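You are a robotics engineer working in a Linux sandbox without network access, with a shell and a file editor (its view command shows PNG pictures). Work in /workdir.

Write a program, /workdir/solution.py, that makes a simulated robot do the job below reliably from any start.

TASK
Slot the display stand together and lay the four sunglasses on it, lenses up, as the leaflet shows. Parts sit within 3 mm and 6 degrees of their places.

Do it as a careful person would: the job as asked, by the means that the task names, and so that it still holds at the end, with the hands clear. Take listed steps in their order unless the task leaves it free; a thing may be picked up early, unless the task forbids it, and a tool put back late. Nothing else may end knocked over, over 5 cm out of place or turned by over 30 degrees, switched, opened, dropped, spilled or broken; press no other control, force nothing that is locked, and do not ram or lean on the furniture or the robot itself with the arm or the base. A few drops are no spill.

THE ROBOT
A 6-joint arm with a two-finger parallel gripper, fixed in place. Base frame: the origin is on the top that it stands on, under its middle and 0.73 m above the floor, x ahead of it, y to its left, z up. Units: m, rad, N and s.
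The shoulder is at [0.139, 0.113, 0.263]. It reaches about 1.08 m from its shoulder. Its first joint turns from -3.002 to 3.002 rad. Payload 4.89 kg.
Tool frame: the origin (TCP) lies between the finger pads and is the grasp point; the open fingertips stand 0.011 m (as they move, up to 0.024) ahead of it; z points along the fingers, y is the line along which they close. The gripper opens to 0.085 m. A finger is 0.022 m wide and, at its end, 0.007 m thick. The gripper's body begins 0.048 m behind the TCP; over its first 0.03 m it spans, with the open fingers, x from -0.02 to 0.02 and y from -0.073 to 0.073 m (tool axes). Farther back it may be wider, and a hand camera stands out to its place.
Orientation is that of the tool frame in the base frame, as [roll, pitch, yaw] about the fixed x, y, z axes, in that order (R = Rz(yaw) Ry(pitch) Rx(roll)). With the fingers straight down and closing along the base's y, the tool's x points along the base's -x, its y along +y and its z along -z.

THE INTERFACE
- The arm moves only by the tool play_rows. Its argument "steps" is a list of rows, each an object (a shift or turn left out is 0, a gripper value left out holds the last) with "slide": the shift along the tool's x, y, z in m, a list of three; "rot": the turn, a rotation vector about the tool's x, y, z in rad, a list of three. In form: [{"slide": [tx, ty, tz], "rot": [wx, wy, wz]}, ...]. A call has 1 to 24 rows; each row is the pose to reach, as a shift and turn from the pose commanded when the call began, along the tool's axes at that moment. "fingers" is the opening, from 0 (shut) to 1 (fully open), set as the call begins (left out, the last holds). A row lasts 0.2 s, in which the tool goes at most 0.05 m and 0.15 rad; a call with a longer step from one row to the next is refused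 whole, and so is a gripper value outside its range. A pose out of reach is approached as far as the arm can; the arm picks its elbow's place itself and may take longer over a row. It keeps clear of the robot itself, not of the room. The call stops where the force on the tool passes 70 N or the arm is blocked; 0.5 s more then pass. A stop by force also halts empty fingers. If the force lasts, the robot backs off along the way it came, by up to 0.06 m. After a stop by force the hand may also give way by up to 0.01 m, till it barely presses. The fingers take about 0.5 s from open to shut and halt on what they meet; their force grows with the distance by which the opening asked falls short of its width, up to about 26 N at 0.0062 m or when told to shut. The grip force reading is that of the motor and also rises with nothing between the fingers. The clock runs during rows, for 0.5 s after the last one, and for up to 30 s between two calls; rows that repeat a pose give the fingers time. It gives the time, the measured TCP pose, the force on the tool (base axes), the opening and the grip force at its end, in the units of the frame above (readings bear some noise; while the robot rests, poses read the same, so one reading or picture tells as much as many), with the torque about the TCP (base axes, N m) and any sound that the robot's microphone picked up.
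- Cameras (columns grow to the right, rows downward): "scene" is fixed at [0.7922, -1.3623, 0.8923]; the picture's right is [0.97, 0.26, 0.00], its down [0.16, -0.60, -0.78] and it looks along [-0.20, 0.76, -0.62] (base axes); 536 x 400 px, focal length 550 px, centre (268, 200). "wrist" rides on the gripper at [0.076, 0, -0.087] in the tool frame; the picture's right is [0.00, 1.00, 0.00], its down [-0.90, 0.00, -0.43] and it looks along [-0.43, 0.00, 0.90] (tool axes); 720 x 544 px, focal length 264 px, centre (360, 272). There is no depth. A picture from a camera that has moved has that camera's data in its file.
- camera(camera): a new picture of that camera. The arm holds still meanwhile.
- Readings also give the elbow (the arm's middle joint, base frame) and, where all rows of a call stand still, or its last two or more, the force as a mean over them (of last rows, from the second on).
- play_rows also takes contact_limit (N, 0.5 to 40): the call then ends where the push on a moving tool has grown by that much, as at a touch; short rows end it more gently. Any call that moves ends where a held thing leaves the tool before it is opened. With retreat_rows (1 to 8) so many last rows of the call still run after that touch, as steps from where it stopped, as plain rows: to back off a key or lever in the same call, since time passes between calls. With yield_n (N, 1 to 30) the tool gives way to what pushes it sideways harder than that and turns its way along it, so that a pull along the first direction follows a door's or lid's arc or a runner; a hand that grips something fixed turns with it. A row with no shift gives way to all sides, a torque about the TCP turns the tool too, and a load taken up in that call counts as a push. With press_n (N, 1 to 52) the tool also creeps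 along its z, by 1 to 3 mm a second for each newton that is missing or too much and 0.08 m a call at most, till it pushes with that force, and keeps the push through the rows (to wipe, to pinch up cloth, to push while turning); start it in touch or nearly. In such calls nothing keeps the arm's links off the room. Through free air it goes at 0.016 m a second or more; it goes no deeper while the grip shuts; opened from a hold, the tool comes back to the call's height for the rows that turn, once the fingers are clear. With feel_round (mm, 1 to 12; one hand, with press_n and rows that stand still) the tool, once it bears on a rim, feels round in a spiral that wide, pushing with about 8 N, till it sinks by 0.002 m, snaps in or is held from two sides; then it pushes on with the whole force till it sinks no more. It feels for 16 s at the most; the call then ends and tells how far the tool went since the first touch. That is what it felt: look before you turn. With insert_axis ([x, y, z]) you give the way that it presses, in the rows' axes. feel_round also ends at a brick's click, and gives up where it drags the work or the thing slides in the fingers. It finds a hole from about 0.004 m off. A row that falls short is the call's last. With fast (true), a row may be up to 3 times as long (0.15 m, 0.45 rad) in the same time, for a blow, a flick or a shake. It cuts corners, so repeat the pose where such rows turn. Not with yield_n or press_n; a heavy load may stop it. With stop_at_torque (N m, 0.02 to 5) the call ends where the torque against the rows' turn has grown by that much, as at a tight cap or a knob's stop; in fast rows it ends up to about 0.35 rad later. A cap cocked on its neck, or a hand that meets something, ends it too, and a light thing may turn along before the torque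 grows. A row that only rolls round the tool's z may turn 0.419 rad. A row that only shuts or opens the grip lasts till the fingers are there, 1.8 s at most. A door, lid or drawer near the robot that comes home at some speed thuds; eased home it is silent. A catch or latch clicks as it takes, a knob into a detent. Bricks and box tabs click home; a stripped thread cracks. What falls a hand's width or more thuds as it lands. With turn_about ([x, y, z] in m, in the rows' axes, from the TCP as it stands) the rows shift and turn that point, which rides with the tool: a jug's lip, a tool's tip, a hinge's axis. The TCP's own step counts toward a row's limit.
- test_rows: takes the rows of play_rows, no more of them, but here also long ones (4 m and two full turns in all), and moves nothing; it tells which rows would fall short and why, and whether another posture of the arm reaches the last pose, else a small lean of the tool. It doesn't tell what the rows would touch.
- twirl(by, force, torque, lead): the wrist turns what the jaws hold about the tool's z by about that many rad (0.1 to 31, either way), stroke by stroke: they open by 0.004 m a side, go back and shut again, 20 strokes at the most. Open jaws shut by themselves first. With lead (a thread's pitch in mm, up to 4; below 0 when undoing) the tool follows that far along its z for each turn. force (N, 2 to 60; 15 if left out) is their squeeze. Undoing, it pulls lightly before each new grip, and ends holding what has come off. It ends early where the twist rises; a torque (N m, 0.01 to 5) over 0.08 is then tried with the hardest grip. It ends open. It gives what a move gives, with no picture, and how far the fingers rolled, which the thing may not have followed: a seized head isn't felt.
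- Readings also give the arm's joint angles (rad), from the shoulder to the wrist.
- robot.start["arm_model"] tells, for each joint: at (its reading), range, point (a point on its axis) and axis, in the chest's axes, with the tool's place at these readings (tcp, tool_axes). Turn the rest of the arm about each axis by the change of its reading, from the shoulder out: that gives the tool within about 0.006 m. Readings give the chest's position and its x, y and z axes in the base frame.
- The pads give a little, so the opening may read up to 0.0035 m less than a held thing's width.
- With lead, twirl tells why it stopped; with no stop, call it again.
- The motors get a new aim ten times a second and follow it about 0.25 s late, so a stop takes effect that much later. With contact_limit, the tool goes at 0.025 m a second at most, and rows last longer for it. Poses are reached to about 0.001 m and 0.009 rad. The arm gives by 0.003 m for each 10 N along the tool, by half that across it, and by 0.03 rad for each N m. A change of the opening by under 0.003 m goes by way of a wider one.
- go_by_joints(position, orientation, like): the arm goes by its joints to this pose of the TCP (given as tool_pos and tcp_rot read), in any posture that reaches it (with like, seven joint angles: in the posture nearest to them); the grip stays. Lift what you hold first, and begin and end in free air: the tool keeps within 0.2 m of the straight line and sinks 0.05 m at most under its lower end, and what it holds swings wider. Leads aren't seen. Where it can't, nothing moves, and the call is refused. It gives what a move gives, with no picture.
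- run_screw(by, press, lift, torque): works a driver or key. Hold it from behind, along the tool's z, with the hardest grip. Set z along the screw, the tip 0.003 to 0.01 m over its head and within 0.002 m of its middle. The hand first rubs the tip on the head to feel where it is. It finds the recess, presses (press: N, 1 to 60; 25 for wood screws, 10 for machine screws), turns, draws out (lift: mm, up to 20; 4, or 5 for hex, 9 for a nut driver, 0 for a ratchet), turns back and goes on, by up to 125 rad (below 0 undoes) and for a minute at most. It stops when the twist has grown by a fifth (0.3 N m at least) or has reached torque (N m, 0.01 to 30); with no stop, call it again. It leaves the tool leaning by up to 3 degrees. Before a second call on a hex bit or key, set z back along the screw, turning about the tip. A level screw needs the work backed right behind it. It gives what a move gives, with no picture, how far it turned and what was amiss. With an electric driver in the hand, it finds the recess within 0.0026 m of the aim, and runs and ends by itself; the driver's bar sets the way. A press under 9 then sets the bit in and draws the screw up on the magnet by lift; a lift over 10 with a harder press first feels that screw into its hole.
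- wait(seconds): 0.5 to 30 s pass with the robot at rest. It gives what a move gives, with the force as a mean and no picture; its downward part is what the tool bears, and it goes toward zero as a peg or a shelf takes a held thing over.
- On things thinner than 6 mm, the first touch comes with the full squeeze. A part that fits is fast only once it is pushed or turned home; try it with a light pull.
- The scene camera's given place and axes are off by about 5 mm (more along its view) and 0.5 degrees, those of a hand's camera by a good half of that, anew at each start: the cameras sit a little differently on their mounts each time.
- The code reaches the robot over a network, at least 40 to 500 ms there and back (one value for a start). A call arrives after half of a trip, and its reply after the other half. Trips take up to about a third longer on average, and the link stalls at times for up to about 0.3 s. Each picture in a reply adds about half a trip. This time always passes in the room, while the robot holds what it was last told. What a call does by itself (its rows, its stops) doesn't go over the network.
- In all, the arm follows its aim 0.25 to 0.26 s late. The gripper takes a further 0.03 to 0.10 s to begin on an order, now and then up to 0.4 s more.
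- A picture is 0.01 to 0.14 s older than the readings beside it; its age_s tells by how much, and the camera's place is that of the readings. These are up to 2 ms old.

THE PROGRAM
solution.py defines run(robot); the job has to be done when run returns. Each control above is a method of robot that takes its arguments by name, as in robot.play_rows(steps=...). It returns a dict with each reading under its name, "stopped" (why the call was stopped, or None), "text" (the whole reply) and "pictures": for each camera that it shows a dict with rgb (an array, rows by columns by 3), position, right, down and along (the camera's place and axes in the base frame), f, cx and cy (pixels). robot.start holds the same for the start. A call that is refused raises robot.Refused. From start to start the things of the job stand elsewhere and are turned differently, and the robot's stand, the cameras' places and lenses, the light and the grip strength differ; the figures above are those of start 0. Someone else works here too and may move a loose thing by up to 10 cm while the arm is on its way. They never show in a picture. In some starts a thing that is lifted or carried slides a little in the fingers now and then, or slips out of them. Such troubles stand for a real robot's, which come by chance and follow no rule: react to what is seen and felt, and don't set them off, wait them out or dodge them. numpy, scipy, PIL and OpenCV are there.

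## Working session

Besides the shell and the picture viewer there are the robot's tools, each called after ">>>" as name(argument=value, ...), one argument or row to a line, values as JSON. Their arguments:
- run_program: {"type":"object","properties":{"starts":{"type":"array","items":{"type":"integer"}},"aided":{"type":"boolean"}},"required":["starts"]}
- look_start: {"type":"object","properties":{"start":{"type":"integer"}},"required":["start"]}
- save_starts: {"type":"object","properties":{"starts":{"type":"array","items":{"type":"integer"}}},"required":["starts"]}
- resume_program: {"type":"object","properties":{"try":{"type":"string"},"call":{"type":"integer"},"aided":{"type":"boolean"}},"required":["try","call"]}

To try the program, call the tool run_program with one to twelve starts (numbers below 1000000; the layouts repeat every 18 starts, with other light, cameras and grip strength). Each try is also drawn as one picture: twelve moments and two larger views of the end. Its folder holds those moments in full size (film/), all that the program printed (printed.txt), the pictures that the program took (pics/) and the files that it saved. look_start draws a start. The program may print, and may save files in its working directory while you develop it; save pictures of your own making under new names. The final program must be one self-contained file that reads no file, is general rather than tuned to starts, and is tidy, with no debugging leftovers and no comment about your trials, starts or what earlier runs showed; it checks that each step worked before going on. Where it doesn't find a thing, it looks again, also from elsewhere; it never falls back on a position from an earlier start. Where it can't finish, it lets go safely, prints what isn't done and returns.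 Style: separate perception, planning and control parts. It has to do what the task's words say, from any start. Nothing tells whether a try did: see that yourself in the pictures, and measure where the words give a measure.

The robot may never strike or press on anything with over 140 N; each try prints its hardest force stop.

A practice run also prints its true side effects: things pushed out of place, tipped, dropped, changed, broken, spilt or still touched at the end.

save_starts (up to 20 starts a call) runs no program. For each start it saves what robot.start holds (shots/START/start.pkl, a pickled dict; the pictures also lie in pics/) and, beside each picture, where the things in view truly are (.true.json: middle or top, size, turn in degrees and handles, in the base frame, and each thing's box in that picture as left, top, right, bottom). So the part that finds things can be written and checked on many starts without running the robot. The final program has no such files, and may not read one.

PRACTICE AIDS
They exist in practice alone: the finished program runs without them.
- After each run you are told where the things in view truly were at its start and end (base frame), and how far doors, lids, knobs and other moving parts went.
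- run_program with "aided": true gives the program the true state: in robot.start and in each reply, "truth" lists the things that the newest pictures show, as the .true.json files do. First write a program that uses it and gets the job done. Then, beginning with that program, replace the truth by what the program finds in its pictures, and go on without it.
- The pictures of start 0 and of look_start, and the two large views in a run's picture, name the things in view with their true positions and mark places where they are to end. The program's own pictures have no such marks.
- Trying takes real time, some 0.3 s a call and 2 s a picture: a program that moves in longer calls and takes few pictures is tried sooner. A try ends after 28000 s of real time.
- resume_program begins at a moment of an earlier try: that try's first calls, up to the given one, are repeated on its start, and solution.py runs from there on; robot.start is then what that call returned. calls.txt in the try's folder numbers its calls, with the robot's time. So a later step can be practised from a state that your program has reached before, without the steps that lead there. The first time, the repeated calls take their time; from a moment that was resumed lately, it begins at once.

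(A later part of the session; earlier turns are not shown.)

```bash
cd /workdir/tmp; cat src/d_planning.py
```

```text
# ======================================================================================================================
# Planning
# ======================================================================================================================

DOWN = frame(pitch=np.pi)
SHOULDER, UPPER_ARM, FOREARM, ELBOW_ROOM = (60, 0, 263), 425, 392, 150
WRIST_OFFSET, WRIST_SET, WRIST_LENGTH, WRIST_REACH, WRIST_ROOM = 133, 100, 242, 800, 70
APPROACH, BOARD_OVERHANG, PUSH_GAP = 45.0, 18.0, 3.0
LEVEL, TILT_COST = 1.7, 0.7
LEAD = {CHEEK: 0.04, RAIL: 0.03, SIGN: 0.022}


def looking_down(x, y, z, yaw=0.0):
    return frame(x, y, z, yaw=yaw) @ DOWN


def along_fingers(tool, length):
    return tool @ frame(z=length)


def wrist_place(tool):
    """Where the wrist is, seen from above and counted from the first joint. This and the next also take many poses."""
    return tool[..., :2, 3] - WRIST_LENGTH * tool[..., :2, 2] - SHOULDER[:2]


def bearing(tool):
    x, y = np.moveaxis(wrist_place(tool), -1, 0)
    return np.arctan2(y, x) - np.arcsin(WRIST_OFFSET / np.maximum(np.hypot(x, y), WRIST_OFFSET))


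def sideways(tool, axis):
    """How far one of the tool's axes points to the left of the plane in which the arm bends."""
    return tool[..., 1, axis] * np.cos(bearing(tool)) - tool[..., 0, axis] * np.sin(bearing(tool))


def wrist_angle(tool):
    """How far the last joint is turned from the middle of its range, which is almost a full turn."""
    return np.arctan2(-sideways(tool, 0), sideways(tool, 1))


def forearm_end(tool):
    """Where the forearm carries the wrist."""
    left = np.stack([-np.sin(bearing(tool)), np.cos(bearing(tool)), np.zeros_like(bearing(tool))], -1)
    second_axis = np.cross(left, tool[..., :3, 2])
    second_axis /= np.maximum(np.linalg.norm(second_axis, axis=-1, keepdims=True), 1e-9)
    return along_fingers(tool, -WRIST_LENGTH)[..., :3, 3] + WRIST_SET * second_axis - WRIST_OFFSET * left


def clear_of_wall(tool):
    """A pose, shifted away from the robot as far as keeps the elbow from swinging back into the wall."""
    for _ in range(100):
        x, y, z = forearm_end(tool) - SHOULDER
        stretch, angle = np.linalg.norm((x, y, z)), bearing(tool)
        bend = np.arccos(min((UPPER_ARM ** 2 + stretch ** 2 - FOREARM ** 2) / (2 * UPPER_ARM * stretch), 1))
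        elbow = UPPER_ARM * np.cos(np.arctan2(z, np.hypot(x, y)) + bend)
        if elbow * np.cos(angle) - WRIST_OFFSET * max(np.sin(angle), 0) > -ELBOW_ROOM:
            break
        tool = nearer_the_robot(tool, -2)
    return tool


def crowding(bench, tool):
    """By how much the forearm comes too close to the leaflet."""
    if bench.leaflet is None:
        return np.zeros(tool.shape[:-2])
    (solid, place), = bench.leaflet.bodies
    return (WRIST_ROOM + 8 - solid.gaps(carry(inv(place), forearm_end(tool)))).clip(0)


def tilt_of(tool):
    return np.arccos(np.clip(-tool[..., 2, 2], -1, 1))


def comfortable(tool, slack=0.0):
    """Whether a pose keeps the arm from being cramped or stretched, and the wrist off its stops and off the table.

    The slack, from 0 to 1, allows for a part that does not lie quite as planned.
    """
    before = along_fingers(tool, -APPROACH)
    return ((np.linalg.norm(wrist_place(before), axis=-1) > 320 - 12 * slack)
            & (np.linalg.norm(forearm_end(before) - SHOULDER, axis=-1) < WRIST_REACH + 12 * slack)
            & (forearm_end(tool)[..., 2] > WRIST_ROOM + 10 * (1 - slack)) & (tilt_of(tool) < LEVEL + 0.05 * slack)
            & (abs(sideways(tool, 2)) < 0.95 + 0.02 * slack) & (abs(wrist_angle(tool)) < 2.8 + 0.1 * slack))


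def arm_angles(tool):
    """The arm's bearing, and the three turns of the wrist that then give the tool its orientation."""
    turned = frame(yaw=-bearing(tool)) @ tool @ DOWN
    return np.r_[bearing(tool), Rotation.from_matrix(turned[:3, :3]).as_euler('YXZ')]


def between(start, end, shares):
    """Poses on the straight way from start to end. On a longer way the tool turns as suits the wrist's joints."""
    poses = np.tile(np.eye(4), (len(shares), 1, 1))
    turn = twist_of(inv(start) @ end) * (0, 0, 0, 1, 1, 1)
    if np.linalg.norm(turn) < 0.15 and distance(start, end) < 50:
        poses = start @ motion(np.outer(shares, turn))
    else:
        angles = arm_angles(start) + np.outer(shares, arm_angles(end) - arm_angles(start))
        turns = Rotation.from_euler('z', angles[:, :1]) * Rotation.from_euler('YXZ', angles[:, 1:])
        poses[:, :3, :3] = turns.as_matrix() @ DOWN[:3, :3]
    poses[:, :3, 3] = start[:3, 3] + np.outer(shares, (end - start)[:3, 3])
    return list(poses)


def straight(start, end, top=45.0, first=8.0, last=8.0):
    """Poses from start to end, one for each row, in steps that grow from first to top and shrink to last."""
    turns = Rotation.from_matrix(np.array(between(start, end, np.linspace(0, 1, 11)))[:, :3, :3])
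    length = max(distance(start, end), 3300 * (turns[1:] * turns[:-1].inv()).magnitude().max(), 1e-3)
    marks = [0.0]
    while marks[-1] < length:
        marks.append(marks[-1] + min(top, first + 0.7 * marks[-1], last + 0.4 * (length - marks[-1])))
    return between(start, end, np.array(marks[1:]) / marks[-1])


def at_height(pose, height):
    return raised(pose, height - pose[2, 3])


def safe_height(bench, start, end, outline, margin=15):
    """The lowest height at which the tool gets from start to end with an outline of points clear of everything."""
    swept = np.vstack([carry(at_height(pose, 0), outline) for pose in straight(start, end, 10, 10, 10)])
    return margin - Relief(bench.points(), margin, 20).clearances(swept).min()


def hand_gap(obstacles, tool, opening):
    """How close the hand comes to some points on its way along the fingers to a pose."""
    points = carry(inv(tool), obstacles)
    points = points[(abs(points[:, :2]) < (110, 85)).all(1) & (points[:, 2] < 45)]
    hand = hand_solid(opening)
    return min(hand.gap_to(points + (0, 0, back)) for back in (0, 15, 30, 50)) if len(points) else 20.0


def wrist_gap(obstacles, tool):
    """How close the wrist and the forearm's end come to some points."""
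    axis = np.linspace(along_fingers(tool, -WRIST_LENGTH)[:3, 3], forearm_end(tool), 4)
    return np.linalg.norm(obstacles[:, None] - axis, axis=2).min() - WRIST_ROOM


def clears_table(bench, tools, grasp, margin=1.5):
    """Whether the hand, shut on a part or open round it, stays above the table or beyond its front edge."""
    points = np.vstack([hand_points(grasp.opening), hand_points(grasp.width)])
    local = inv(frame(5000) if bench.layby is None else bench.layby) @ tools
    beyond, above = (local[..., axis, :3] @ points.T + local[..., axis, 3:] for axis in (0, 2))
    return ((beyond > margin) | (above > 0.6)).all(-1)


class Grasp:
    """The tool's pose in a part's frame, the width gripped, and the openings to go round it and to let it go.

    With a final grasp the part can go into its seat. The poorer a grasp is, the higher is its cost.
    """

    def __init__(self, tool, width, opening, release, final=True, cost=0.0):
        self.tool, self.width, self.opening, self.release = tool, width, width + opening, width + release
        self.final, self.cost = final, cost


def best_way_round(bench, item):
    """A part's pose, or for a reversible part the opposite one if that gives the hand room or suits the wrist."""
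    kind, obstacles = item.kind, bench.points(but=item)

    def merit(pose):
        tool = pose @ kind.grip @ DOWN
        room = min(hand_gap(obstacles, tool, kind.width + 11), 5) - crowding(bench, tool) / 3
        return room if kind is BOARD else 0, -abs(wrist_angle(tool))

    return max((item.pose @ turn for turn in kind.turns[:2]), key=merit)


def final_grasps(bench, seat):
    """Ways to hold a part for its seat. Those that lean along it serve where the arm cannot come straight down."""
    def across_lens(side, pitch, lean):
        beyond_rim = 5.5 + kind.width / 2 * np.sin(lean)
        grip = frame(*carry(GLASSES_AT_REST, np.array([33.3 * side, -0.3, 5])), pitch=pitch) @ frame(roll=-lean)
        tool = grip @ frame(z=finger_reach(kind.width) - beyond_rim, yaw=np.pi * (side < 0)) @ DOWN
        grasp = Grasp(tool, kind.width, 10, 4)
        grasp.cost = max(0.7 - hand_gap(stand, target @ tool, grasp.release), 0) + 0.3 * (side < 0)
        return grasp

    kind, target, stand = seat.kind, bench.target(seat), bench.points(but=bench.fitted.get(seat))
    pitches = 0, 0.12, -0.12, 0.24, -0.24, 0.36, -0.36, 0.48, -0.48
    if kind in GLASSES:
        leans = 0, 0.06, 0.12, 0.18, 0.24, 0.3, 0.32, 0.34, 0.36
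        grasps = [across_lens(*way) for way in itertools.product((1, -1), pitches, leans)]
    else:
        grasps = [Grasp(raised(kind.grip, rise) @ frame(pitch=pitch) @ DOWN, kind.width, 11, 10, cost=rise / 20)
                  for pitch in pitches for rise in (0, 4)[:1 + (kind is BOARD)]]
    return [grasp for grasp in grasps if grasp.cost < 4 and not crowding(bench, target @ grasp.tool)]


def pinch_spots(kind):
    """Frames whose y axis runs across a part where the fingers can hold it, each with the width there."""
    def along_y(width, *spots):
        return [(frame(*spot), width) for spot in spots]

    def along_z(width, *spots):
        return [(frame(*spot, roll=np.pi / 2), width) for spot in spots]

    if kind in GLASSES:
        spots = along_y(35, (33.3, -0.3, 5), (-33.3, -0.3, 5), (42, -0.3, -3.5), (-42, -0.3, -3.5))
        spots += along_z(4.5, (25, 11, 5.5), (-25, 11, 5.5))
        return [(GLASSES_AT_REST @ place, width) for place, width in spots] + along_y(6.5, (0, -9, 2))
    return {
        CHEEK: along_z(61.5, (TAB_X - STEP_DEPTH, 0, -22.25)) + along_z(39.5, (TAB_X, 0, -33.25))
        + along_y(6, (-26, 0, 10), (-100, 0, 32), (-117, 0, 0), (-26, 0, -42), (115, 0, -36)),
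        RAIL: along_z(28, (64, 0, 0), (34, 0, 0), (0, 0, 0)) + along_y(6, (0, 0, 0), (64, 0, 0)),
        BOARD: along_y(50, (0, 0, 0), (30, 0, 0), (64, 0, 0)) + along_z(6, (66, 0, 0), (0, 14, 0)),
        POST: [(frame(z=z, yaw=yaw), 14) for z in (40, 0, -50) for yaw in (0, np.pi / 2)],
        SIGN: along_y(4, (0, 0, 39), (80, 0, 39), (83, 0, 0), (45, 0, -39))
        + [(frame(87, 0, -53.3, yaw=np.pi / 2), 15.6)],
    }[kind]


def between_pads(kind, tool, width):
    """Whether a part has a face to offer to each pad."""
    x, y, z = carry(inv(tool), kind.points).T
    touched = y[(abs(x) < 11) & (abs(z - finger_reach(width) + 16) < 14) & (abs(y) > width / 2 - 1.5)]
    return min((touched > 0).sum(), (touched < 0).sum()) > (5 if kind in GLASSES else 1)


@functools.cache
def pinches(kind):
    """Ways to hold a part from any side, which serve to move it."""
    grasps, depths = [], (11, 6, 3.5) if kind in GLASSES else (11, 6, 1.8, 0.8)
    for (rank, (place, width)), side, depth, flip in itertools.product(
            enumerate(pinch_spots(kind)), np.radians(np.arange(0, 360, 15)), depths, (0, np.pi)):
        tool = place @ frame(pitch=side) @ frame(z=depth - finger_reach(width), yaw=flip)
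        if between_pads(kind, tool, width) and hand_gap(kind.points, tool, width + 7) > 1:
            cost = 0.2 + 0.02 * rank - depth / 60 + 0.2 * abs(np.sin(2 * side))
            grasps.append(Grasp(tool, width, 7, 7, final=False, cost=cost))
    return grasps


def resting_faces(kind):
    """Yields the ways in which a part can rest, centred on the table, each with the risk that it topples."""
    sides = [frame(**{axis: turn}) for axis in ('roll', 'pitch') for turn in (np.pi / 2, -np.pi / 2)]
    for number, face in enumerate([np.eye(4), squared(kind, HALF_TURNS['x'], 2), *sides]):
        points = carry(face, kind.points)
        slimness = np.ptp(points[:, 2]) / kind.size.min() - 1
        if slimness < 0.1 or number == 0:
            yield frame(*-points.mean(0)[:2], -points[:, 2].min()) @ face, slimness / 10


def tipped_ways(kind, face):
    """Yields poses from which a part that is let go settles on a face, each with its lowest point and a risk.

    Only the sunglasses, which have a right way up, need to be tipped.
    """
    yield face, np.zeros(3), 0
    points = carry(face, kind.points)
    for turn, side in itertools.product([(0.5, 0, 0), (0, 0.3, 0), (0, 0.6, 0)] * (kind in GLASSES), (1, -1)):
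        tip = motion(side * np.r_[0, 0, 0, turn])
        heights = carry(tip, points)[:, 2]
        lowest = points[heights < heights.min() + 0.5].mean(0)
        yield frame(*lowest * (1, 1, 0) - carry(tip, lowest)) @ tip @ face, lowest, 0.4 + 2 * max(turn)


class Layovers:
    """How to get from any grasp on a part to a final one, by laying it down at the lay-by and taking it anew.

    It may stand upright there or lie flat. With the gripped end out over the table's edge, the hand can lie level.
    """

    def __init__(self, bench, kind, finals):
        self.bench, self.kind, self.grasps = bench, kind, finals + pinches(kind)
        self.rests, self.falls, releases = [], [], []
        for face, wobble in resting_faces(kind):
            releases += self._releases_onto(face, wobble)
        self.releases, self.outcomes, self.fall_of, self.risks = map(np.array, zip(*releases))
        self.rests = np.array(self.rests)
        taking = np.array([np.min([self._efforts(self.rests @ turn @ grasp.tool, grasp) for turn in kind.turns], 0)
                           for grasp in self.grasps])
        laying = np.array([np.min([self._laying(turn @ grasp.tool, grasp) for turn in kind.turns], 0)
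                           for grasp in pinches(kind)])
        costs = np.array([grasp.cost for grasp in self.grasps])
        self.to_do = np.r_[np.zeros(len(finals)), np.full(len(laying), np.inf)]
        for _ in range(3):
            self.onward = 1 + self.risks + (taking + (costs + self.to_do)[:, None]).min(0)[self.outcomes]
            self.to_do[len(finals):] = (laying + self.onward).min(1)

    def _releases_onto(self, face, wobble):
        """Adds the poses of rest on a face, and the points that the part sweeps as it settles in each way.

        Yields each pose in which to let go, with the numbers of its pose of rest and its way, and its risk.
        """
        places = [frame(-inside, yaw=yaw) for inside in (120, 35, 22, 15, 10) for yaw in np.arange(36) * np.pi / 18]
        for way, lowest, risk in tipped_ways(self.kind, face):
            for number, place in enumerate(places, len(self.rests)):
                inside = -place[0, 3]
                if carry(place, lowest)[0] < -8 and inside > 30 * (risk > 0) + 100 * (wobble > 0.5):
                    yield self.bench.layby @ place @ way, number, len(self.falls), risk + wobble + (16 / inside) ** 2
            fall = motion(np.outer(np.linspace(0, 1, 6), twist_of(inv(way) @ face)))
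            self.falls.append(np.vstack([carry(pose, thinned(self.kind.points, 150)) for pose in fall[:6 if risk else 1]]))
        self.rests += [self.bench.layby @ place @ face for place in places]

    def _laying(self, tool, grasp):
        """The effort of each way to lay the part down, given the tool's pose in the part's frame."""
        free = np.array([hand_solid(grasp.release).gap_to(carry(inv(tool), fall)) > -1.5 for fall in self.falls])
        return np.where(free[self.fall_of], self._efforts(self.releases @ tool, grasp), np.inf)

    def _efforts(self, tools, grasp):
        possible = comfortable(tools)
        possible[possible] = clears_table(self.bench, tools[possible], grasp, 4)
        return np.where(possible, TILT_COST * tilt_of(tools) + abs(wrist_angle(tools)) / 50, np.inf)

    def places_for(self, load):
        """Yields the tool's pose at which to let the held part go and the pose that this then takes, the best first."""
        tools, obstacles = load.tool_for(self.releases), self.bench.points()
        costs = self._laying(inv(load.hold), load.grasp) + self.onward
        for k in np.argsort(costs)[:np.isfinite(costs).sum()]:
            rest = self.rests[self.outcomes[k]]
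            if min(hand_gap(obstacles, tools[k], load.grasp.release), wrist_gap(obstacles, tools[k]) + 15,
                   part_gap(load, rest, obstacles)) > 15:
                yield tools[k], rest


def by_cost(bench, poses, grasps, to_do, most_tilt):
    """The pairs of one of a part's poses and a grasp that the arm may manage, the cheapest first."""
    tools = np.array(poses)[:, None] @ np.array([grasp.tool for grasp in grasps])
    costs = TILT_COST * tilt_of(tools) + [grasp.cost for grasp in grasps] + to_do
    possible = (np.isfinite(costs) & (crowding(bench, tools) == 0) & (tilt_of(tools) < most_tilt)
                & ((tilt_of(tools) < 0.7) | comfortable(tools, 1)))
    return [(poses[i], grasps[k]) for i, k in sorted(zip(*np.nonzero(possible)), key=lambda pair: costs[pair])]


def ways_to_take(bench, item, grasps, to_do=0.0):
    """Yields the part's pose and a grasp for which the hand has room, the cheapest first."""
    kind, obstacles = item.kind, bench.points(but=item)
    poses = [item.pose @ turn for turn in kind.turns] if item.astray else [item.pose]
    in_the_open = bench.layby is not None and distance(item.pose, bench.layby) < 200
    for pose, grasp in by_cost(bench, poses, grasps, to_do, np.pi if in_the_open else 1.1):
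        tool = pose @ grasp.tool
        made_for_it = grasp.final and not item.astray and kind not in GLASSES
        if made_for_it and kind.in_holder or (
                clears_table(bench, tool, grasp) and (tilt_of(tool) < 0.7 or wrist_gap(obstacles, tool) > 0)
                and hand_gap(obstacles, tool, grasp.opening) > (-1 if made_for_it else 0.6)):
            yield pose, grasp


def slides(bench, item):
    """Yields the poses to which a part can be slid along or across itself, the nearest first."""
    obstacles = bench.points(but=item)
    angles = heading(item.lengthwise) + np.r_[np.add.outer((0, np.pi), (0, 0.05, -0.05)).ravel(), np.pi / 2, -np.pi / 2]
    yield item.pose
    for way in range(5, 330, 5):
        poses = {angle: frame(way * np.cos(angle), way * np.sin(angle)) @ item.pose for angle in angles}
        angles = [angle for angle, pose in poses.items() if part_gap(item, pose, obstacles) > -1.5]
        yield from (poses[angle] for angle in angles)


def way_out(bench, item, grasp):
    """The shift that gets a gripped part and the hand from under whatever overhangs them."""
    def rises(pose, margin):
        return all(min(part_gap(item, raised(pose, height), obstacles),
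                       hand_gap(obstacles, raised(pose, height) @ grasp.tool, grasp.width)) > min(height / 8 - 2, margin)
                   for height in range(4, 130, 4))

    obstacles = bench.points(but=item)
    obstacles = obstacles[(obstacles[:, 2] > item.points[:, 2].min()) & (abs(obstacles - item.middle) < 300).all(1)]
    near = itertools.takewhile(lambda pose: distance(pose, item.pose) < 32, slides(bench, item))
    free = itertools.chain((pose for pose in near if rises(pose, 2)),
                           (pose for pose in slides(bench, item) if rises(pose, -1.5)))
    return next(free, item.pose) @ inv(item.pose)


def course_of(shift):
    return round(np.arctan2(shift[1, 3], shift[0, 3]), 3)


def shifts_into_the_open(bench, item, layovers):
    """The shortest shift on each course after which a part can be gripped; last one that only gets it to lie flat.

    A part that leans on something may go on leaning as it slides, or come to lie flat.
    """
    def grips_on(pose):
        options = by_cost(bench, [pose @ turn for turn in kind.turns], layovers.grasps, layovers.to_do, 0.5)
        tools = ((turned @ grasp.tool, grasp) for turned, grasp in options)
        return [(tool, grasp) for tool, grasp in tools if clears_table(bench, tool, grasp)][:40]

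    def in_the_open(shift, pose, grips):
        return part_gap(item, shift @ pose, obstacles) > -1.5 and any(
            hand_gap(obstacles, shift @ tool, grasp.opening + 4) > 0.6 and not crowding(bench, shift @ tool)
            for tool, grasp in grips)

    kind, obstacles, shifts = item.kind, bench.points(but=item), {}
    face = item.pose[:3, kind.size.argmin()]
    downhill = face[:2] * np.sign(face[2])
    slope = np.linalg.norm(downhill)
    flat = squared(kind, item.pose, kind.size.argmin())
    flat = raised(flat, max(item.points[:, 2].min(), 0) - carry(flat, kind.points)[:, 2].min())
    outcomes = [(pose, grips_on(pose)) for pose in [item.pose] + [flat] * int(slope > 0.14)]
    for slid in itertools.islice(slides(bench, item), 1, None):
        shift = slid @ inv(item.pose)
        middle = carry(shift, item.middle)
        if (course_of(shift) not in shifts and np.linalg.norm(middle[:2]) > 380
                and carry(inv(bench.layby), middle)[0] < -20 and any(in_the_open(shift, *way) for way in outcomes)):
            shifts[course_of(shift)] = shift
    return [*shifts.values(), *([frame(*20 * downhill / slope)] if slope > 0.1 else [])]


def pushes(bench, item, layovers):
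    """Yields a pose of the shut fingers behind a part and a shift by which to push it, those with most room first.

    Sunglasses that stand on edge are pushed near their top, so that they tip over lenses up.
    """
    def behind(course, lean, depth, aside, turn):
        points = carry(inv(course), item.points)
        lane = points[abs(points[:, 1] - aside) < 8]
        low = max(lane[on_edge | (lane[:, 0] < lane[:, 0].min() + 4), 2].max() - depth, 1.2)
        back = lane[lane[:, 2] > low, 0].min(initial=np.inf if on_edge else 0) - PUSH_GAP
        tool = frame(0, 0, 0, *lean) @ looking_down(0, 0, finger_reach(0), turn * np.pi / 2)
        tips = carry(tool, corners(box(22, 15, (finger_reach(0) - 4, finger_reach(0)))))
        return course @ frame(back - tips[:, 0].max(), aside, low - tips[:, 2].min()) @ tool

    def free(tool, room):
        return hand_gap(obstacles, tool, 0) > room and not crowding(bench, tool)

    obstacles, facing = bench.points(but=item), item.pose[:3, 2]
    on_edge = item.kind in GLASSES and abs(facing[2]) < 0.6
    shifts = [frame(*-20 * facing[:2])] if on_edge else shifts_into_the_open(bench, item, layovers)
    leans = (0, 0), (0.2, 0), (-0.2, 0), (0, 0.2), (0, -0.2)
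    asides = (22, -22, 34, -34) if on_edge else (0, 3, -3, 6, -6, 9, -9)
    for room, shift in itertools.product((4, 0.8), shifts):
        for way in itertools.product(leans, (10, 6, 4, 2), asides, range(4)):
            tool = behind(frame(*item.middle[:2], yaw=course_of(shift)), *way)
            if (abs(wrist_angle(tool)) < 2.4 and free(tool, room)
                    and all(free(pose, room) for pose in straight(tool, shift @ tool, 20, 20, 20))):
                yield tool, shift


def nearer_the_robot(pose, way):
    return frame(*-way * pose[:2, 3] / np.linalg.norm(pose[:2, 3])) @ pose


def within_reach(tool):
    """A pose that looks down, shifted towards the robot or away from it as far as the arm needs."""
    height = tool[2, 3]
    farthest = np.hypot(np.sqrt(WRIST_REACH ** 2 - (height - 20) ** 2) + WRIST_SET, WRIST_OFFSET)
    too_far = max(np.linalg.norm(wrist_place(tool)) - farthest, 0)
    too_near = max((320 if height > 150 else 360) - np.linalg.norm(tool[:2, 3]), 0)
    return nearer_the_robot(tool, too_far - too_near)


def viewpoint(bench, item):
    """A pose from which to look at a loose part. Upright plates are seen from the side that faces the stand."""
    grip = item.pose @ item.kind.grip
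    aside = 55 * np.sign((inv(grip) @ bench.base.pose)[1, 3]) * (item.kind in (CHEEK, RAIL, SIGN))
    return looking_down(*carry(grip, np.array([0, aside, 70])), heading(grip))


def viewpoints_round(item):
    """Two poses from which to look at a part that is astray."""
    level, length = item.lengthwise, item.kind.size.max()
    level = level @ frame(yaw=np.pi * (np.cos(heading(level) - bearing(level @ DOWN)) < 0))
    return [level @ frame(0.25 * length, side * 0.3 * length, 0.75 * length) @ DOWN for side in (1, -1)]


def next_probe(misses, axes, window=0.5):
    """The offset along the free axes at which a part is most likely to go in, given those at which it did not."""
    grid = np.array(list(itertools.product(np.linspace(-6, 6, 41), repeat=2))) * axes
    odds = np.exp(-(grid ** 2).sum(1) / 8)
    for miss in misses:
        odds *= 1 - 0.8 * np.exp(-((grid - miss * axes / window) ** 4).sum(1))
    return window * grid[odds.argmax()]


def foot_of(kind):
    """The point of a part that is aimed at its seat."""
    low = kind.points.min(0)
    return np.array([low[0] if kind is CHEEK else 0, 0, low[2]])


def above_seat(kind, target, gap):
    """A part's pose before it goes into its seat. One end leads, so that it finds one slot after the other."""
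    foot = frame(*foot_of(kind))
    return raised(target, kind.joint_depth + gap) @ foot @ frame(pitch=-LEAD.get(kind, 0.0)) @ inv(foot)


def flat_spot(seat):
    """A shift from a seat at which its part meets a flat face, and the height of its foot when it does."""
    along, across = {CHEEK: (4, 8), RAIL: (12, -10), POST: (0, 8), SIGN: (9, -4.7)}[seat.kind]
    lever = seat.supports[0].place[1, 3] + along + 3 if seat.supports else 0
    return frame(along, across), seat.kind.joint_depth + LEAD.get(seat.kind, 0.0) * lever


def inspection_poses(bench, seat):
    """Poses from which the camera sees a fitted part aslant, so that its height shows."""
    x, y, z = seat.place[:3, 3]
    if seat.kind is CHEEK:
        poses = looking_down(20, 1.9 * y, 140), looking_down(30, 1.9 * y - 30, 170, -np.pi / 2)
    elif seat.kind is POST:
        poses = looking_down(x, y, 215, -np.pi / 2), looking_down(x + 10, 1.3 * y, 225)
    else:
        poses = looking_down(x + 60, -45, z + 75, -np.pi / 2), looking_down(x + 30, 0, z + 95)
    return [bench.base.pose @ pose for pose in poses]
```

```bash
cd /workdir/tmp; sed -n 1,290p src/e_control.py
```

```text
# ======================================================================================================================
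# Control
# ======================================================================================================================

FULL_OPENING = 85.0
GIVE, DROOP = 0.3, 35.0
PECK_FORCE = {CHEEK: 1.4, RAIL: 2.5, SIGN: 2.0}


class Arm:
    """Moves the tool through absolute poses. Rows count from the pose last commanded, which is kept in aim."""

    def __init__(self, robot):
        self.robot, self.camera = robot, Camera()
        self.load = None
        self._read(robot.start)
        self.aim = self.pose

    def _read(self, reply):
        self.pose = frame(*1000 * np.array(reply['tool_pos']), *reply['tcp_rot'])
        self.opening = 1000 * reply['gripper_width']
        self.force = np.array(reply['force'])

    def _check_load(self):
        load = self.load
        if load and self.opening < 2:
            self.load = None
            raise Setback(f'the {load.kind.name} slipped out of the fingers')
        if load and load.trusted and abs(self.opening - load.grasp.width) > 4:
            load.trusted = False
            raise Setback(f'the {load.kind.name} has turned in the fingers')

    def _rows(self, poses):
        steps = [twist_of(inv(self.aim) @ pose) for pose in poses]
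        for before, step in zip(steps, steps[1:]):
            if np.linalg.norm(step[3:] - before[3:]) > np.pi:
                step[3:] *= 1 - 2 * np.pi / np.linalg.norm(step[3:])
        return [{'slide': list(step[:3] / 1000), 'rot': list(step[3:])} for step in steps]

    def reaches(self, poses):
        """Tells whether the arm can go through the poses, coming to the first from the height that it is at."""
        over = at_height(poses[0], max(self.aim[2, 3], poses[0][2, 3]))
        rows = self._rows(straight(self.aim, over, 300, 300, 300) + poses)
        return 'fall short' not in self.robot.test_rows(steps=rows)['text']

    def _play(self, poses, **options):
        try:
            reply = self.robot.play_rows(steps=self._rows(poses), **options)
        except self.robot.Refused as refusal:
            raise Setback(f'a move was refused: {refusal}') from refusal
        self._read(reply)
        stopped, fell_short = reply['stopped'] or '', 'out of reach' in reply['text']
        if fell_short or 'now the measured one' in reply['text']:
            self.aim = self.pose
        elif stopped:
            way = [pose for a, b in zip([self.aim, *poses], poses) for pose in straight(a, b, 0.3, 0.3, 0.3)]
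            self.aim = min(way, key=lambda pose: distance(pose, self.pose))
        else:
            self.aim = poses[-1]
        if np.linalg.norm(self.force) < 2.5 and (stopped or len(poses) > 1 and poses[-1] is poses[-2]):
            trust = np.repeat((0.6 if 'yield_n' in options else 0.3, 0.2), 3)
            self.aim = self.aim @ motion(trust * twist_of(inv(self.aim) @ self.pose))
        self._check_load()
        if 'left the tool' in stopped and not self.load:
            return self._play(straight(self.aim, poses[-1], 25), **options)
        if fell_short or 'passed its limit' in stopped or stopped and 'contact_limit' not in options:
            raise Setback('the arm was held up')
        return bool(stopped)

    def follow(self, poses, **options):
        """Plays the poses as rows; tells whether something stopped the tool."""
        return any(self._play(poses[start:start + 24], **options) for start in range(0, len(poses), 24))

    def move(self, goal, top=45.0, first=8.0, settle=False, opening=None, **options):
        way = [clear_of_wall(pose) for pose in straight(self.aim, goal, top, first, min(top, 1.5 if settle else 8.0))]
        poses = [pose for a, b in zip([self.aim, *way], way) for pose in straight(a, b, 48, 48, 48)]
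        if opening is not None:
            options['fingers'] = opening / FULL_OPENING
        return self.follow(poses + poses[-1:] if settle else poses, **options)

    def creep(self, poses, limit=None):
        """Small moves, in the yielding mode, which follows them best. The limit is the push that ends them."""
        poses = straight(self.aim, poses[0], 20, 20, 20)[:-1] + poses
        return self.follow(poses + poses[-1:], yield_n=30, **({'contact_limit': limit} if limit else {}))

    def press(self, poses, force):
        """Plays the poses while pushing along the fingers."""
        self.follow(poses, press_n=force)
        self.aim = at_height(self.aim, self.pose[2, 3] - GIVE * max(self.force[2], 0))

    def set_fingers(self, opening):
        self.follow([self.aim] * 2, fingers=opening / FULL_OPENING)

    def look(self):
        return View(self.robot.camera(camera='wrist')['pictures']['wrist'], self.opening, self.camera)


class Load:
    """A part in the fingers, with its pose in the tool's frame. One that is no longer trusted has to be taken anew."""

    def __init__(self, kind, grasp, hold):
        self.kind, self.grasp, self.hold = kind, grasp, hold
        self.trusted, self.tries = True, 0

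    def tool_for(self, pose):
        return pose @ inv(self.hold)


class Worker:
    """Does the steps of the job with an arm, and keeps the bench up to date."""

    def __init__(self, robot):
        self.arm, self.bench = Arm(robot), Bench()
        self.tried, self.setbacks = [], 0
        self.vantages = itertools.cycle((0, 60, -40))

    def untried(self, tool):
        """Whether a pose differs from those at which the present part was handled in vain."""
        return not any((abs(twist_of(inv(other) @ tool)) < np.repeat((5, 0.1), 3)).all() for other in self.tried)

    # Getting about and looking

    def outline(self, opening=None):
        """Points on the hand and on what it holds, in the tool's frame. A part that is held flat may droop."""
        arm, load = self.arm, self.arm.load
        points = [hand_points(round(width)) for width in {arm.opening, opening or arm.opening}]
        if load:
            points += [carry(load.hold, load.kind.points) + (0, 0, droop)
                       for droop in {0, 0 if load.kind.in_holder else DROOP}]
        return np.vstack(points)

    def travel(self, goal, opening=None):
        """Up, across and down to a pose. A load is lowered by feel, and so is the hand in among things."""
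        arm, outline = self.arm, self.outline(opening)
        height = safe_height(self.bench, arm.aim, goal, outline, 25 if arm.load else 15)
        top = 35 if arm.load else 45
        if height > arm.aim[2, 3] + 1:
            arm.move(at_height(arm.aim, height), top)
        over = at_height(goal, max(height, goal[2, 3]))
        arm.move(over, top, settle=over[2, 3] == goal[2, 3], opening=opening)
        by_feel = arm.load or safe_height(self.bench, goal, goal, outline, 5) > goal[2, 3]
        if over[2, 3] > goal[2, 3] and arm.move(goal, top, settle=True, **({'contact_limit': 5} if by_feel else {})):
            raise Setback('something is in the way')

    def look_from(self, tool, opening=None):
        """Takes a picture from a pose, or from as near it as the arm can reach and keep clear."""
        for _ in range(2):
            tool = within_reach(tool)
            tool = at_height(tool, max(tool[2, 3], safe_height(self.bench, tool, tool, self.outline(opening))))
        self.travel(tool, opening)
        return self.arm.look()

    def view_from(self, tool):
        self.arm.move(tool, settle=True)
        return self.arm.look()

    def survey(self, aside):
        """Finds the base, calibrates the camera on it, and finds the loose parts."""
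        arm, bench = self.arm, self.bench
        radius = np.linalg.norm(arm.aim[:2, 3])
        arm.move(looking_down(*arm.aim[:2, 3] * max(1, 560 / radius), 350), opening=20)
        overview = self.view_from(looking_down(400, -400 + aside, 380))
        bench.spot_base(overview)
        x, y = bench.base.pose[:2, 3]
        close = [self.view_from(looking_down(x + ahead, y, z, yaw))
                 for ahead, z, yaw in ((35, 200, -2.9), (0, 180, -1.57), (-35, 200, 0))]
        wide = [overview] + [self.view_from(looking_down(x - 10, y + left, 300)) for left in (-240, 250)]
        bench.calibrate(close, wide)
        for kind in KINDS:
            bench.spot_loose(kind, wide)
        bench.infer_holders()
        for left, yaw in (0, -1.57), (-60, 0):
            close.append(self.view_from(looking_down(x - 90, y + left, 400, yaw)))
            if bench.spot_leaflet(close):
                break

    def look_around(self):
        """Finds the stand and the loose parts anew, looking again from elsewhere while a part is missing."""
        bench, held = self.bench, self.arm.load and self.arm.load.kind
        for ahead in itertools.islice(self.vantages, 3):
            x, y = bench.base.pose[:2, 3]
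            places = [y, y - 240, y + 250] + ([] if bench.layby is None else [bench.layby[1, 3]])
            views = [self.look_from(looking_down(max(x, 380) + ahead, place, 330)) for place in places]
            bench.find_stand(views)
            bench.confirm_loose(views)
            for kind in KINDS:
                while bench.missing(kind) > (kind is held) and bench.spot_missing(kind, views):
                    pass
            if not any(bench.missing(kind) > (kind is held) for kind in KINDS):
                return

    def find_layby(self):
        """Looks for bare table at the front edge, beyond the kit."""
        if self.bench.layby is None:
            self.bench.spot_layby(self.look_from(looking_down(580, self.bench.points()[:, 1].max() + 170, 280)))

    # Taking a part

    def find_part(self, seat):
        """Chooses a loose part for a seat, one that is astray before any other, and measures it from close by."""
        bench, kind = self.bench, seat.kind
        items = [item for item in bench.loose if item.kind is kind]
        if not items:
            raise Setback(f'no {kind.name} was found')
        item = min(items, key=lambda item: (not item.astray, distance(item.pose, bench.target(seat))))
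        if not item.astray:
            item.pose = best_way_round(bench, item)
        for _ in range(3):
            expected = item.middle
            if item.astray:
                there = bench.examine(item, [self.look_from(tool, 20) for tool in viewpoints_round(item)])
            else:
                there = bench.locate(item, [self.look_from(viewpoint(bench, item), kind.width + 11)])
            if not there:
                break
            if np.linalg.norm(item.middle - expected) < 8:
                return item
        bench.remove(item)
        raise Setback(f'the {kind.name} is not where it was')

    @functools.cache
    def layovers(self, seat):
        self.find_layby()
        return Layovers(self.bench, seat.kind, final_grasps(self.bench, seat))

    def first_in_reach(self, item, ways):
        """The first grasp that the arm can reach, if there is one. The part's pose is turned to suit it."""
        for pose, grasp in itertools.islice(ways, 150):
            tool = nearer_the_robot(pose @ grasp.tool, 6)
            if self.untried(pose @ grasp.tool) and self.arm.reaches([along_fingers(tool, -APPROACH), tool]):
                item.pose = pose
                return grasp
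        return None

    def choose_grasp(self, item, seat):
        """A final grasp if possible, or else the one that leads to it soonest."""
        grasp = self.first_in_reach(item, ways_to_take(self.bench, item, final_grasps(self.bench, seat)))
        if grasp:
            return grasp
        layovers = self.layovers(seat)
        return self.first_in_reach(item, ways_to_take(self.bench, item, layovers.grasps, layovers.to_do))

    def take(self, item, grasp):
        """Grips a part and lifts it out of its place. One that anybody could have moved gets a last look first."""
        arm, bench, kind = self.arm, self.bench, item.kind
        tool = item.pose @ grasp.tool
        shift = way_out(bench, item, grasp) if item.astray or item in bench.loose and not kind.in_holder else np.eye(4)
        self.tried.append(tool)
        self.travel(along_fingers(tool, -APPROACH), grasp.opening)
        if not (kind.in_holder or item.astray or bench.still_there(item, arm.look())):
            bench.remove(item)
            raise Setback(f'the {kind.name} has been moved')
        if arm.move(tool, 5, settle=True, contact_limit=4):
            if distance(arm.pose, tool) > 2:
                arm.move(along_fingers(tool, -APPROACH), 10, 2)
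                item.astray = True
                raise Setback(f'the fingers met something on the way to the {kind.name}')
            arm.creep([along_fingers(arm.aim, -1.5)])
        hold = motion(twist_of(inv(arm.pose) @ tool) * (1, 0, 1, 0, 1, 0)) @ inv(grasp.tool)
        arm.set_fingers(0)
        if abs(arm.opening - grasp.width) > 2:
            arm.set_fingers(grasp.opening)
            arm.move(along_fingers(tool, -APPROACH), 10, 2)
            raise Setback(f'the fingers missed the {kind.name}')
        self.tried.pop()
        bench.remove(item)
        arm.load = Load(kind, grasp, hold)
        if shift[:2, 3].any():
            arm.move(raised(shift @ arm.aim, 1.5), 6, 2)
        arm.move(raised(arm.aim, 30), 10, 2)

    def push_clear(self, item, seat):
        """Pushes a part that the fingers cannot get round to where they can."""
        arm = self.arm
        for start, shift in pushes(self.bench, item, self.layovers(seat)):
            if self.untried(start) and arm.reaches([start, shift @ start]):
                break
        else:
            raise Setback(f'the {item.kind.name} cannot be gripped where it lies')
        self.tried.append(start)
        self.travel(along_fingers(start, -APPROACH), 0)
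        if arm.move(start, 5, settle=True, contact_limit=3):
            if distance(arm.pose, start) > 4:
                raise Setback(f'the fingers met something on the way to the {item.kind.name}')
            arm.creep([along_fingers(arm.aim, -1.5)])
        begin, course = arm.aim, shift[:2, 3] / np.linalg.norm(shift[:2, 3])
        arm.move(frame(*PUSH_GAP * course) @ shift @ begin, 4, 2, contact_limit=4)
        item.pose = frame(*(arm.aim - begin)[:2, 3] - PUSH_GAP * course) @ item.pose
```

```bash
cd /workdir/tmp; sed -n 291,570p src/e_control.py; cat src/f_job.py
```

```text
        arm.move(raised(frame(*-2 * course) @ arm.aim, 40), 10, 2)

    def lay_over(self, seat):
        """Lays the held part down at the lay-by, so that it can be taken in a better way."""
        arm, bench, load = self.arm, self.bench, self.arm.load
        for tool, pose in itertools.islice(self.layovers(seat).places_for(load), 40):
            if self.untried(tool) and arm.reaches([tool, along_fingers(tool, -APPROACH)]):
                break
        else:
            raise Setback(f'there is no way to lay the {load.kind.name} down')
        self.tried.append(tool)
        self.travel(raised(tool, 30))
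        if not arm.move(raised(tool, -25), 1.2, 1.2, contact_limit=1.5):
            raise Setback(f'the {load.kind.name} does not meet the table')
        self.let_go()
        bench.loose.append(Item(load.kind, pose, astray=True))

    def fetch(self, seat):
        """Gets a part into the fingers in such a way that it can go into its seat."""
        for _ in range(8):
            load = self.arm.load
            if not load:
                item = self.bench.fitted.get(seat) or self.find_part(seat)
                grasp = self.choose_grasp(item, seat)
                if grasp:
                    self.take(item, grasp)
                else:
                    self.push_clear(item, seat)
            elif load.grasp.final and load.trusted and load.tries < 2:
                load.tries += 1
                return
            else:
                self.lay_over(seat)
        raise Setback(f'no good hold on the {seat.kind.name} was found')

    # Putting it in

    def line_up(self, seat, aside):
        """Brings the held part over its seat, shifted aside, and measures both; gives the picture."""
        arm, bench, load = self.arm, self.bench, self.arm.load
        self.travel(load.tool_for(above_seat(seat.kind, bench.target(seat) @ aside, 20)))
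        view = arm.look()
        load.hold = bench.measure_held(load.kind, load.hold, view)
        held = load.kind.shape.bodies_at(view.tool @ load.hold)
        bench.follow_stand([view], held)
        if seat.kind not in GLASSES:
            bench.follow_supports(seat, [view], held)
        arm.creep([load.tool_for(above_seat(seat.kind, bench.target(seat) @ aside, 18))])
        return view

    def touch_off(self, seat):
        """Lines the held part up, feeling on the way how far it has slid down in the fingers, which shows badly."""
        arm, bench, load = self.arm, self.bench, self.arm.load
        aside, height = flat_spot(seat)
        view = self.line_up(seat, aside)
        spot = bench.target(seat) @ aside
        if not self.lower(spot, height - 15, 1.2):
            raise Setback(f'the {load.kind.name} does not meet the stand where it should')
        slide = self.foot_offset(spot)[2] - height
        load.hold = inv(arm.pose) @ raised(arm.pose @ load.hold, -slide)
        if abs(slide) > 1:
            load.hold = bench.measure_held(load.kind, load.hold, view)
        arm.creep([raised(arm.aim, 4), load.tool_for(above_seat(seat.kind, bench.target(seat), 5))])

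    def foot(self):
        """Where the point of the held part is that goes in first."""
        return carry(self.arm.pose @ self.arm.load.hold, foot_of(self.arm.load.kind))

    def foot_offset(self, target):
        return carry(inv(target), self.foot()) - foot_of(self.arm.load.kind)

    def tool_with_foot_at(self, point, facing):
        tool = facing.copy()
        tool[:3, 3] = point + self.arm.pose[:3, 3] - self.foot()
        return tool

    def lower(self, target, until, limit, offset=(0, 0), lift=0.0, facing=None):
        """Moves the held part to an offset from its target, then down to a height; tells whether it met something."""
        arm = self.arm
        facing = arm.aim if facing is None else facing
        home = carry(target, foot_of(arm.load.kind) + (*offset, 0))
        height = self.foot()[2] - home[2] + lift
        arm.creep([self.tool_with_foot_at(home + (0, 0, height), facing)])
        rows = [self.tool_with_foot_at(home + (0, 0, h), facing) for h in np.arange(until, height, 0.8)[::-1]]
        return bool(rows) and arm.creep(rows, limit)

    def sink(self, target, until, enough, axes=(1, 1), wobble=0.0):
        """Lowers the held part towards a height over its target; unless it gets low enough, tries beside that.

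        A part that enters two slots is also turned a little from try to try, by about the wobble.
        """
        kind, facing, lowest, misses = self.arm.load.kind, self.arm.aim, np.inf, []
        while len(misses) < 25:
            count = len(misses)
            turned = frame(yaw=wobble * np.log1p(count) * np.sin(4.3 * count)) @ facing
            limit = PECK_FORCE.get(kind, 1.2) + 0.04 * count
            stopped = self.lower(target, until, limit, next_probe(misses, axes), 1.5 * (count > 0), turned)
            *offset, height = self.foot_offset(target)
            if not stopped or height < enough:
                return
            misses = [np.array(offset)] + misses * int(height > lowest - 3)
            lowest = min(lowest, height)
        raise Setback(f'the {kind.name} does not go in')

    def twist_in(self, target):
        """Sets a post on its hole and twists it to and fro, which lets its bevelled foot slide in."""
        arm, facing, misses = self.arm, self.arm.aim, []
        while len(misses) < 12:
            if not self.lower(target, 8, 1.5, next_probe(misses, (1, 1), 1.1), 1.5 * bool(misses), facing):
                return
            touch = self.foot()[2]
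            for _ in range(3):
                before = self.foot()[2]
                arm.press([arm.aim @ frame(yaw=0.05 * side) for side in (1, 1, -1, -1, 1, 1, -1, -1, 0, 0)], 4)
                if self.foot()[2] < touch - 2.5 or self.foot_offset(target)[2] < 9:
                    return
                if self.foot()[2] > max(before, touch - 0.4) - 0.15:
                    break
            misses.append(self.foot_offset(target)[:2])
        raise Setback('the post does not go in')

    def feel_groove_end(self, target):
        """Slides the cheek's back corner to the end of its groove; gives the target as felt.

        A stop well short of where the end was seen may be friction, and is tried once more.
        """
        arm = self.arm
        for _ in range(2):
            ways = np.arange(0.6, max(self.foot_offset(target)[0], 0) + 5, 0.6)
            if not arm.creep([frame(*-way * target[:3, 0]) @ arm.aim for way in ways], 2.2):
                raise Setback('the cheek has not found its groove')
            along, across, _ = self.foot_offset(target)
            if along < 1.2:
                break
        return target @ frame(along + 0.6, across)

    def press_home(self, target):
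        """Levels the held part and presses it down."""
        arm, load = self.arm, self.arm.load
        level = load.tool_for(raised(target, 1.5))
        for way in straight(arm.aim, level, 2, 2, 2), []:
            arm.creep(way + [raised((way or [arm.aim])[-1], -h) for h in np.arange(0.8, 5, 0.8)], 5)
            height = (inv(target) @ arm.pose @ load.hold)[2, 3]
            if height < 1:
                break
        if height > 3.5:
            raise Setback(f'the {load.kind.name} does not go all the way in')

    def slot_in(self, seat):
        self.touch_off(seat)
        target = self.bench.target(seat)
        if seat.kind is CHEEK:
            self.sink(target @ frame(4), 10, 11.5, (0, 1))
            target = self.feel_groove_end(target)
            self.lower(target, 1.5, 5)
        elif seat.kind is POST:
            self.twist_in(target)
            target = target @ frame(*self.foot_offset(target)[:2])
            self.lower(target, 2, 5)
        else:
            self.sink(target, 2.5, 4, wobble=0.006)
            target = self.bench.upright_target(seat)
        self.press_home(target)

    def let_go(self, back=APPROACH):
        """Opens the fingers and draws them back; gives the part as it was left."""
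        arm, load = self.arm, self.arm.load
        item = Item(load.kind, arm.pose @ load.hold)
        arm.load = None
        arm.set_fingers(load.grasp.release + max(arm.opening - load.grasp.width, 0))
        arm.move(along_fingers(arm.aim, -back), 25, 2)
        return item

    def push_board_home(self, seat):
        """Pushes a board along the tabs by its end. As it drops over them, the fingers pass above it."""
        arm, opening = self.arm, 24
        start = self.bench.target(seat) @ frame(89, 0, 5.5 + finger_reach(opening)) @ DOWN
        arm.move(raised(start @ frame(-BOARD_OVERHANG - 5), 20), opening=opening)
        arm.move(start @ frame(-BOARD_OVERHANG - 5), 10, settle=True)
        arm.creep([start @ frame(way) for way in np.r_[-BOARD_OVERHANG - 3:-4:2, -4:7:0.8]], 2)
        arm.move(raised(arm.aim @ frame(-3), 45), 25, 2)

    def put(self, seat):
        """Puts the held part into its seat and lets go."""
        if seat.kind is BOARD:
            self.line_up(seat, frame(BOARD_OVERHANG))
            self.sink(self.bench.target(seat) @ frame(BOARD_OVERHANG, 0, 6), -4, 5, (0, 1))
            self.bench.fitted[seat] = self.let_go(25)
            self.push_board_home(seat)
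        elif seat.kind in GLASSES:
            self.line_up(seat, frame())
            self.sink(self.bench.target(seat), -4, 5, (0, 1))
            self.bench.fitted[seat] = self.let_go()
        else:
            self.slot_in(seat)
            self.bench.fitted[seat] = self.let_go()

    # Checking and mending

    def check(self, seat):
        """Tells whether a part sits in its seat, looking a second time before it says no."""
        bench, views = self.bench, []
        for tool in inspection_poses(bench, seat):
            views.append(self.look_from(tool))
            bench.follow_stand(views, but=bench.fitted[seat])
            if bench.measure_placed(seat, views):
                return True
        if not bench.fitted[seat].seen:
            del bench.fitted[seat]
        return False

    def rub_board_home(self, seat):
        """Moves a board that lies on its tabs about under the fingertips until it drops over them."""
        arm, bench, opening = self.arm, self.bench, 10
        board, target = bench.fitted[seat].pose, bench.target(seat)
        tips = frame(z=3 + finger_reach(opening)) @ DOWN
        self.travel(raised(level_with(board, board) @ tips, 12), opening)
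        arm.creep([raised(arm.aim, -h) for h in np.arange(0.8, 20, 0.8)], 3)
        middle = at_height(target @ tips, arm.aim[2, 3] - 0.5)
        spiral = [middle @ frame(0.2 * turn * np.cos(turn), 0.15 * turn * np.sin(turn)) for turn in np.arange(0, 13, 0.6)]
        arm.creep(straight(arm.aim, middle, 1, 1, 1) + spiral)
        arm.move(raised(arm.aim, 40), 25, 2)

    def work_on(self, seat):
        """Does what is still needed for a seat: brings its part, or mends how that sits."""
        item = self.bench.fitted.get(seat)
        if item and seat.kind is BOARD:
            self.rub_board_home(seat)
            return
        self.fetch(seat)
        self.put(seat)

    def fit(self, seat):
        """Gets a part into its seat; tells whether that worked."""
        lost, self.tried = False, []
        for attempt in range(12):
            try:
                if lost:
                    self.back_off()
                    self.look_around()
                if not ((lost or not attempt) and seat in self.bench.fitted):
                    self.work_on(seat)
                if self.check(seat):
                    return True
                print(f'{seat.name}: does not sit right yet')
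                lost = seat not in self.bench.fitted
            except Setback as setback:
                print(f'{seat.name}: {setback}')
                lost = True
            self.setbacks += lost
        return False

    def back_off(self):
        self.arm.move(within_reach(raised(self.arm.aim, 40)), 10, 2)

    def put_aside(self):
        """Lowers what is held onto the table beyond the kit, as it hangs."""
        arm = self.arm
        self.travel(frame(*(450, self.bench.points()[:, 1].max() + 150) - arm.aim[:2, 3]) @ at_height(arm.aim, 200))
        arm.move(at_height(arm.aim, 20), 5, contact_limit=1.5)
        self.let_go()

    def withdraw(self):
        """Lays down what is still held, and lifts the hand clear."""
        for attempt in range(3):
            try:
                if self.arm.load and attempt:
                    self.put_aside()
                elif self.arm.load:
                    self.lay_over(next(seat for seat in SEATS if seat.kind is self.arm.load.kind))
                self.travel(looking_down(500, -400, 350))
                return
            except Setback as setback:
                print(f'withdrawing: {setback}')


# ======================================================================================================================
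# The job
# ======================================================================================================================

def seats_for(*kinds):
    return [seat for seat in SEATS if seat.kind in kinds]


def assemble(worker):
    """Works through the leaflet; gives the seats that are not done.

    What lies loosely is checked again at the end of its stage, and so is all that a mishap may have knocked.
    """
    for aside in (0, 80, -80):
        try:
            worker.survey(aside)
            break
        except Setback as setback:
            print(f'survey: {setback}')
    else:
        return SEATS
    queue = seats_for(CHEEK, RAIL, BOARD, POST, SIGN) + seats_for(BOARD) + seats_for(*GLASSES) + seats_for(SIGN, *GLASSES)
    while queue:
        seat, setbacks = queue.pop(0), worker.setbacks
        if not worker.fit(seat):
            return [other for other in SEATS if other is seat or other not in worker.bench.fitted]
        if setbacks < worker.setbacks < 20:
            queue[:0] = [other for other in seats_for(RAIL, BOARD) if other in worker.bench.fitted and other is not seat]
    return []


def run(robot):
    worker = Worker(robot)
    undone = assemble(worker)
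    worker.withdraw()
    print('Not done: ' + ', '.join(seat.name for seat in undone) if undone else 'The stand is complete.')
```

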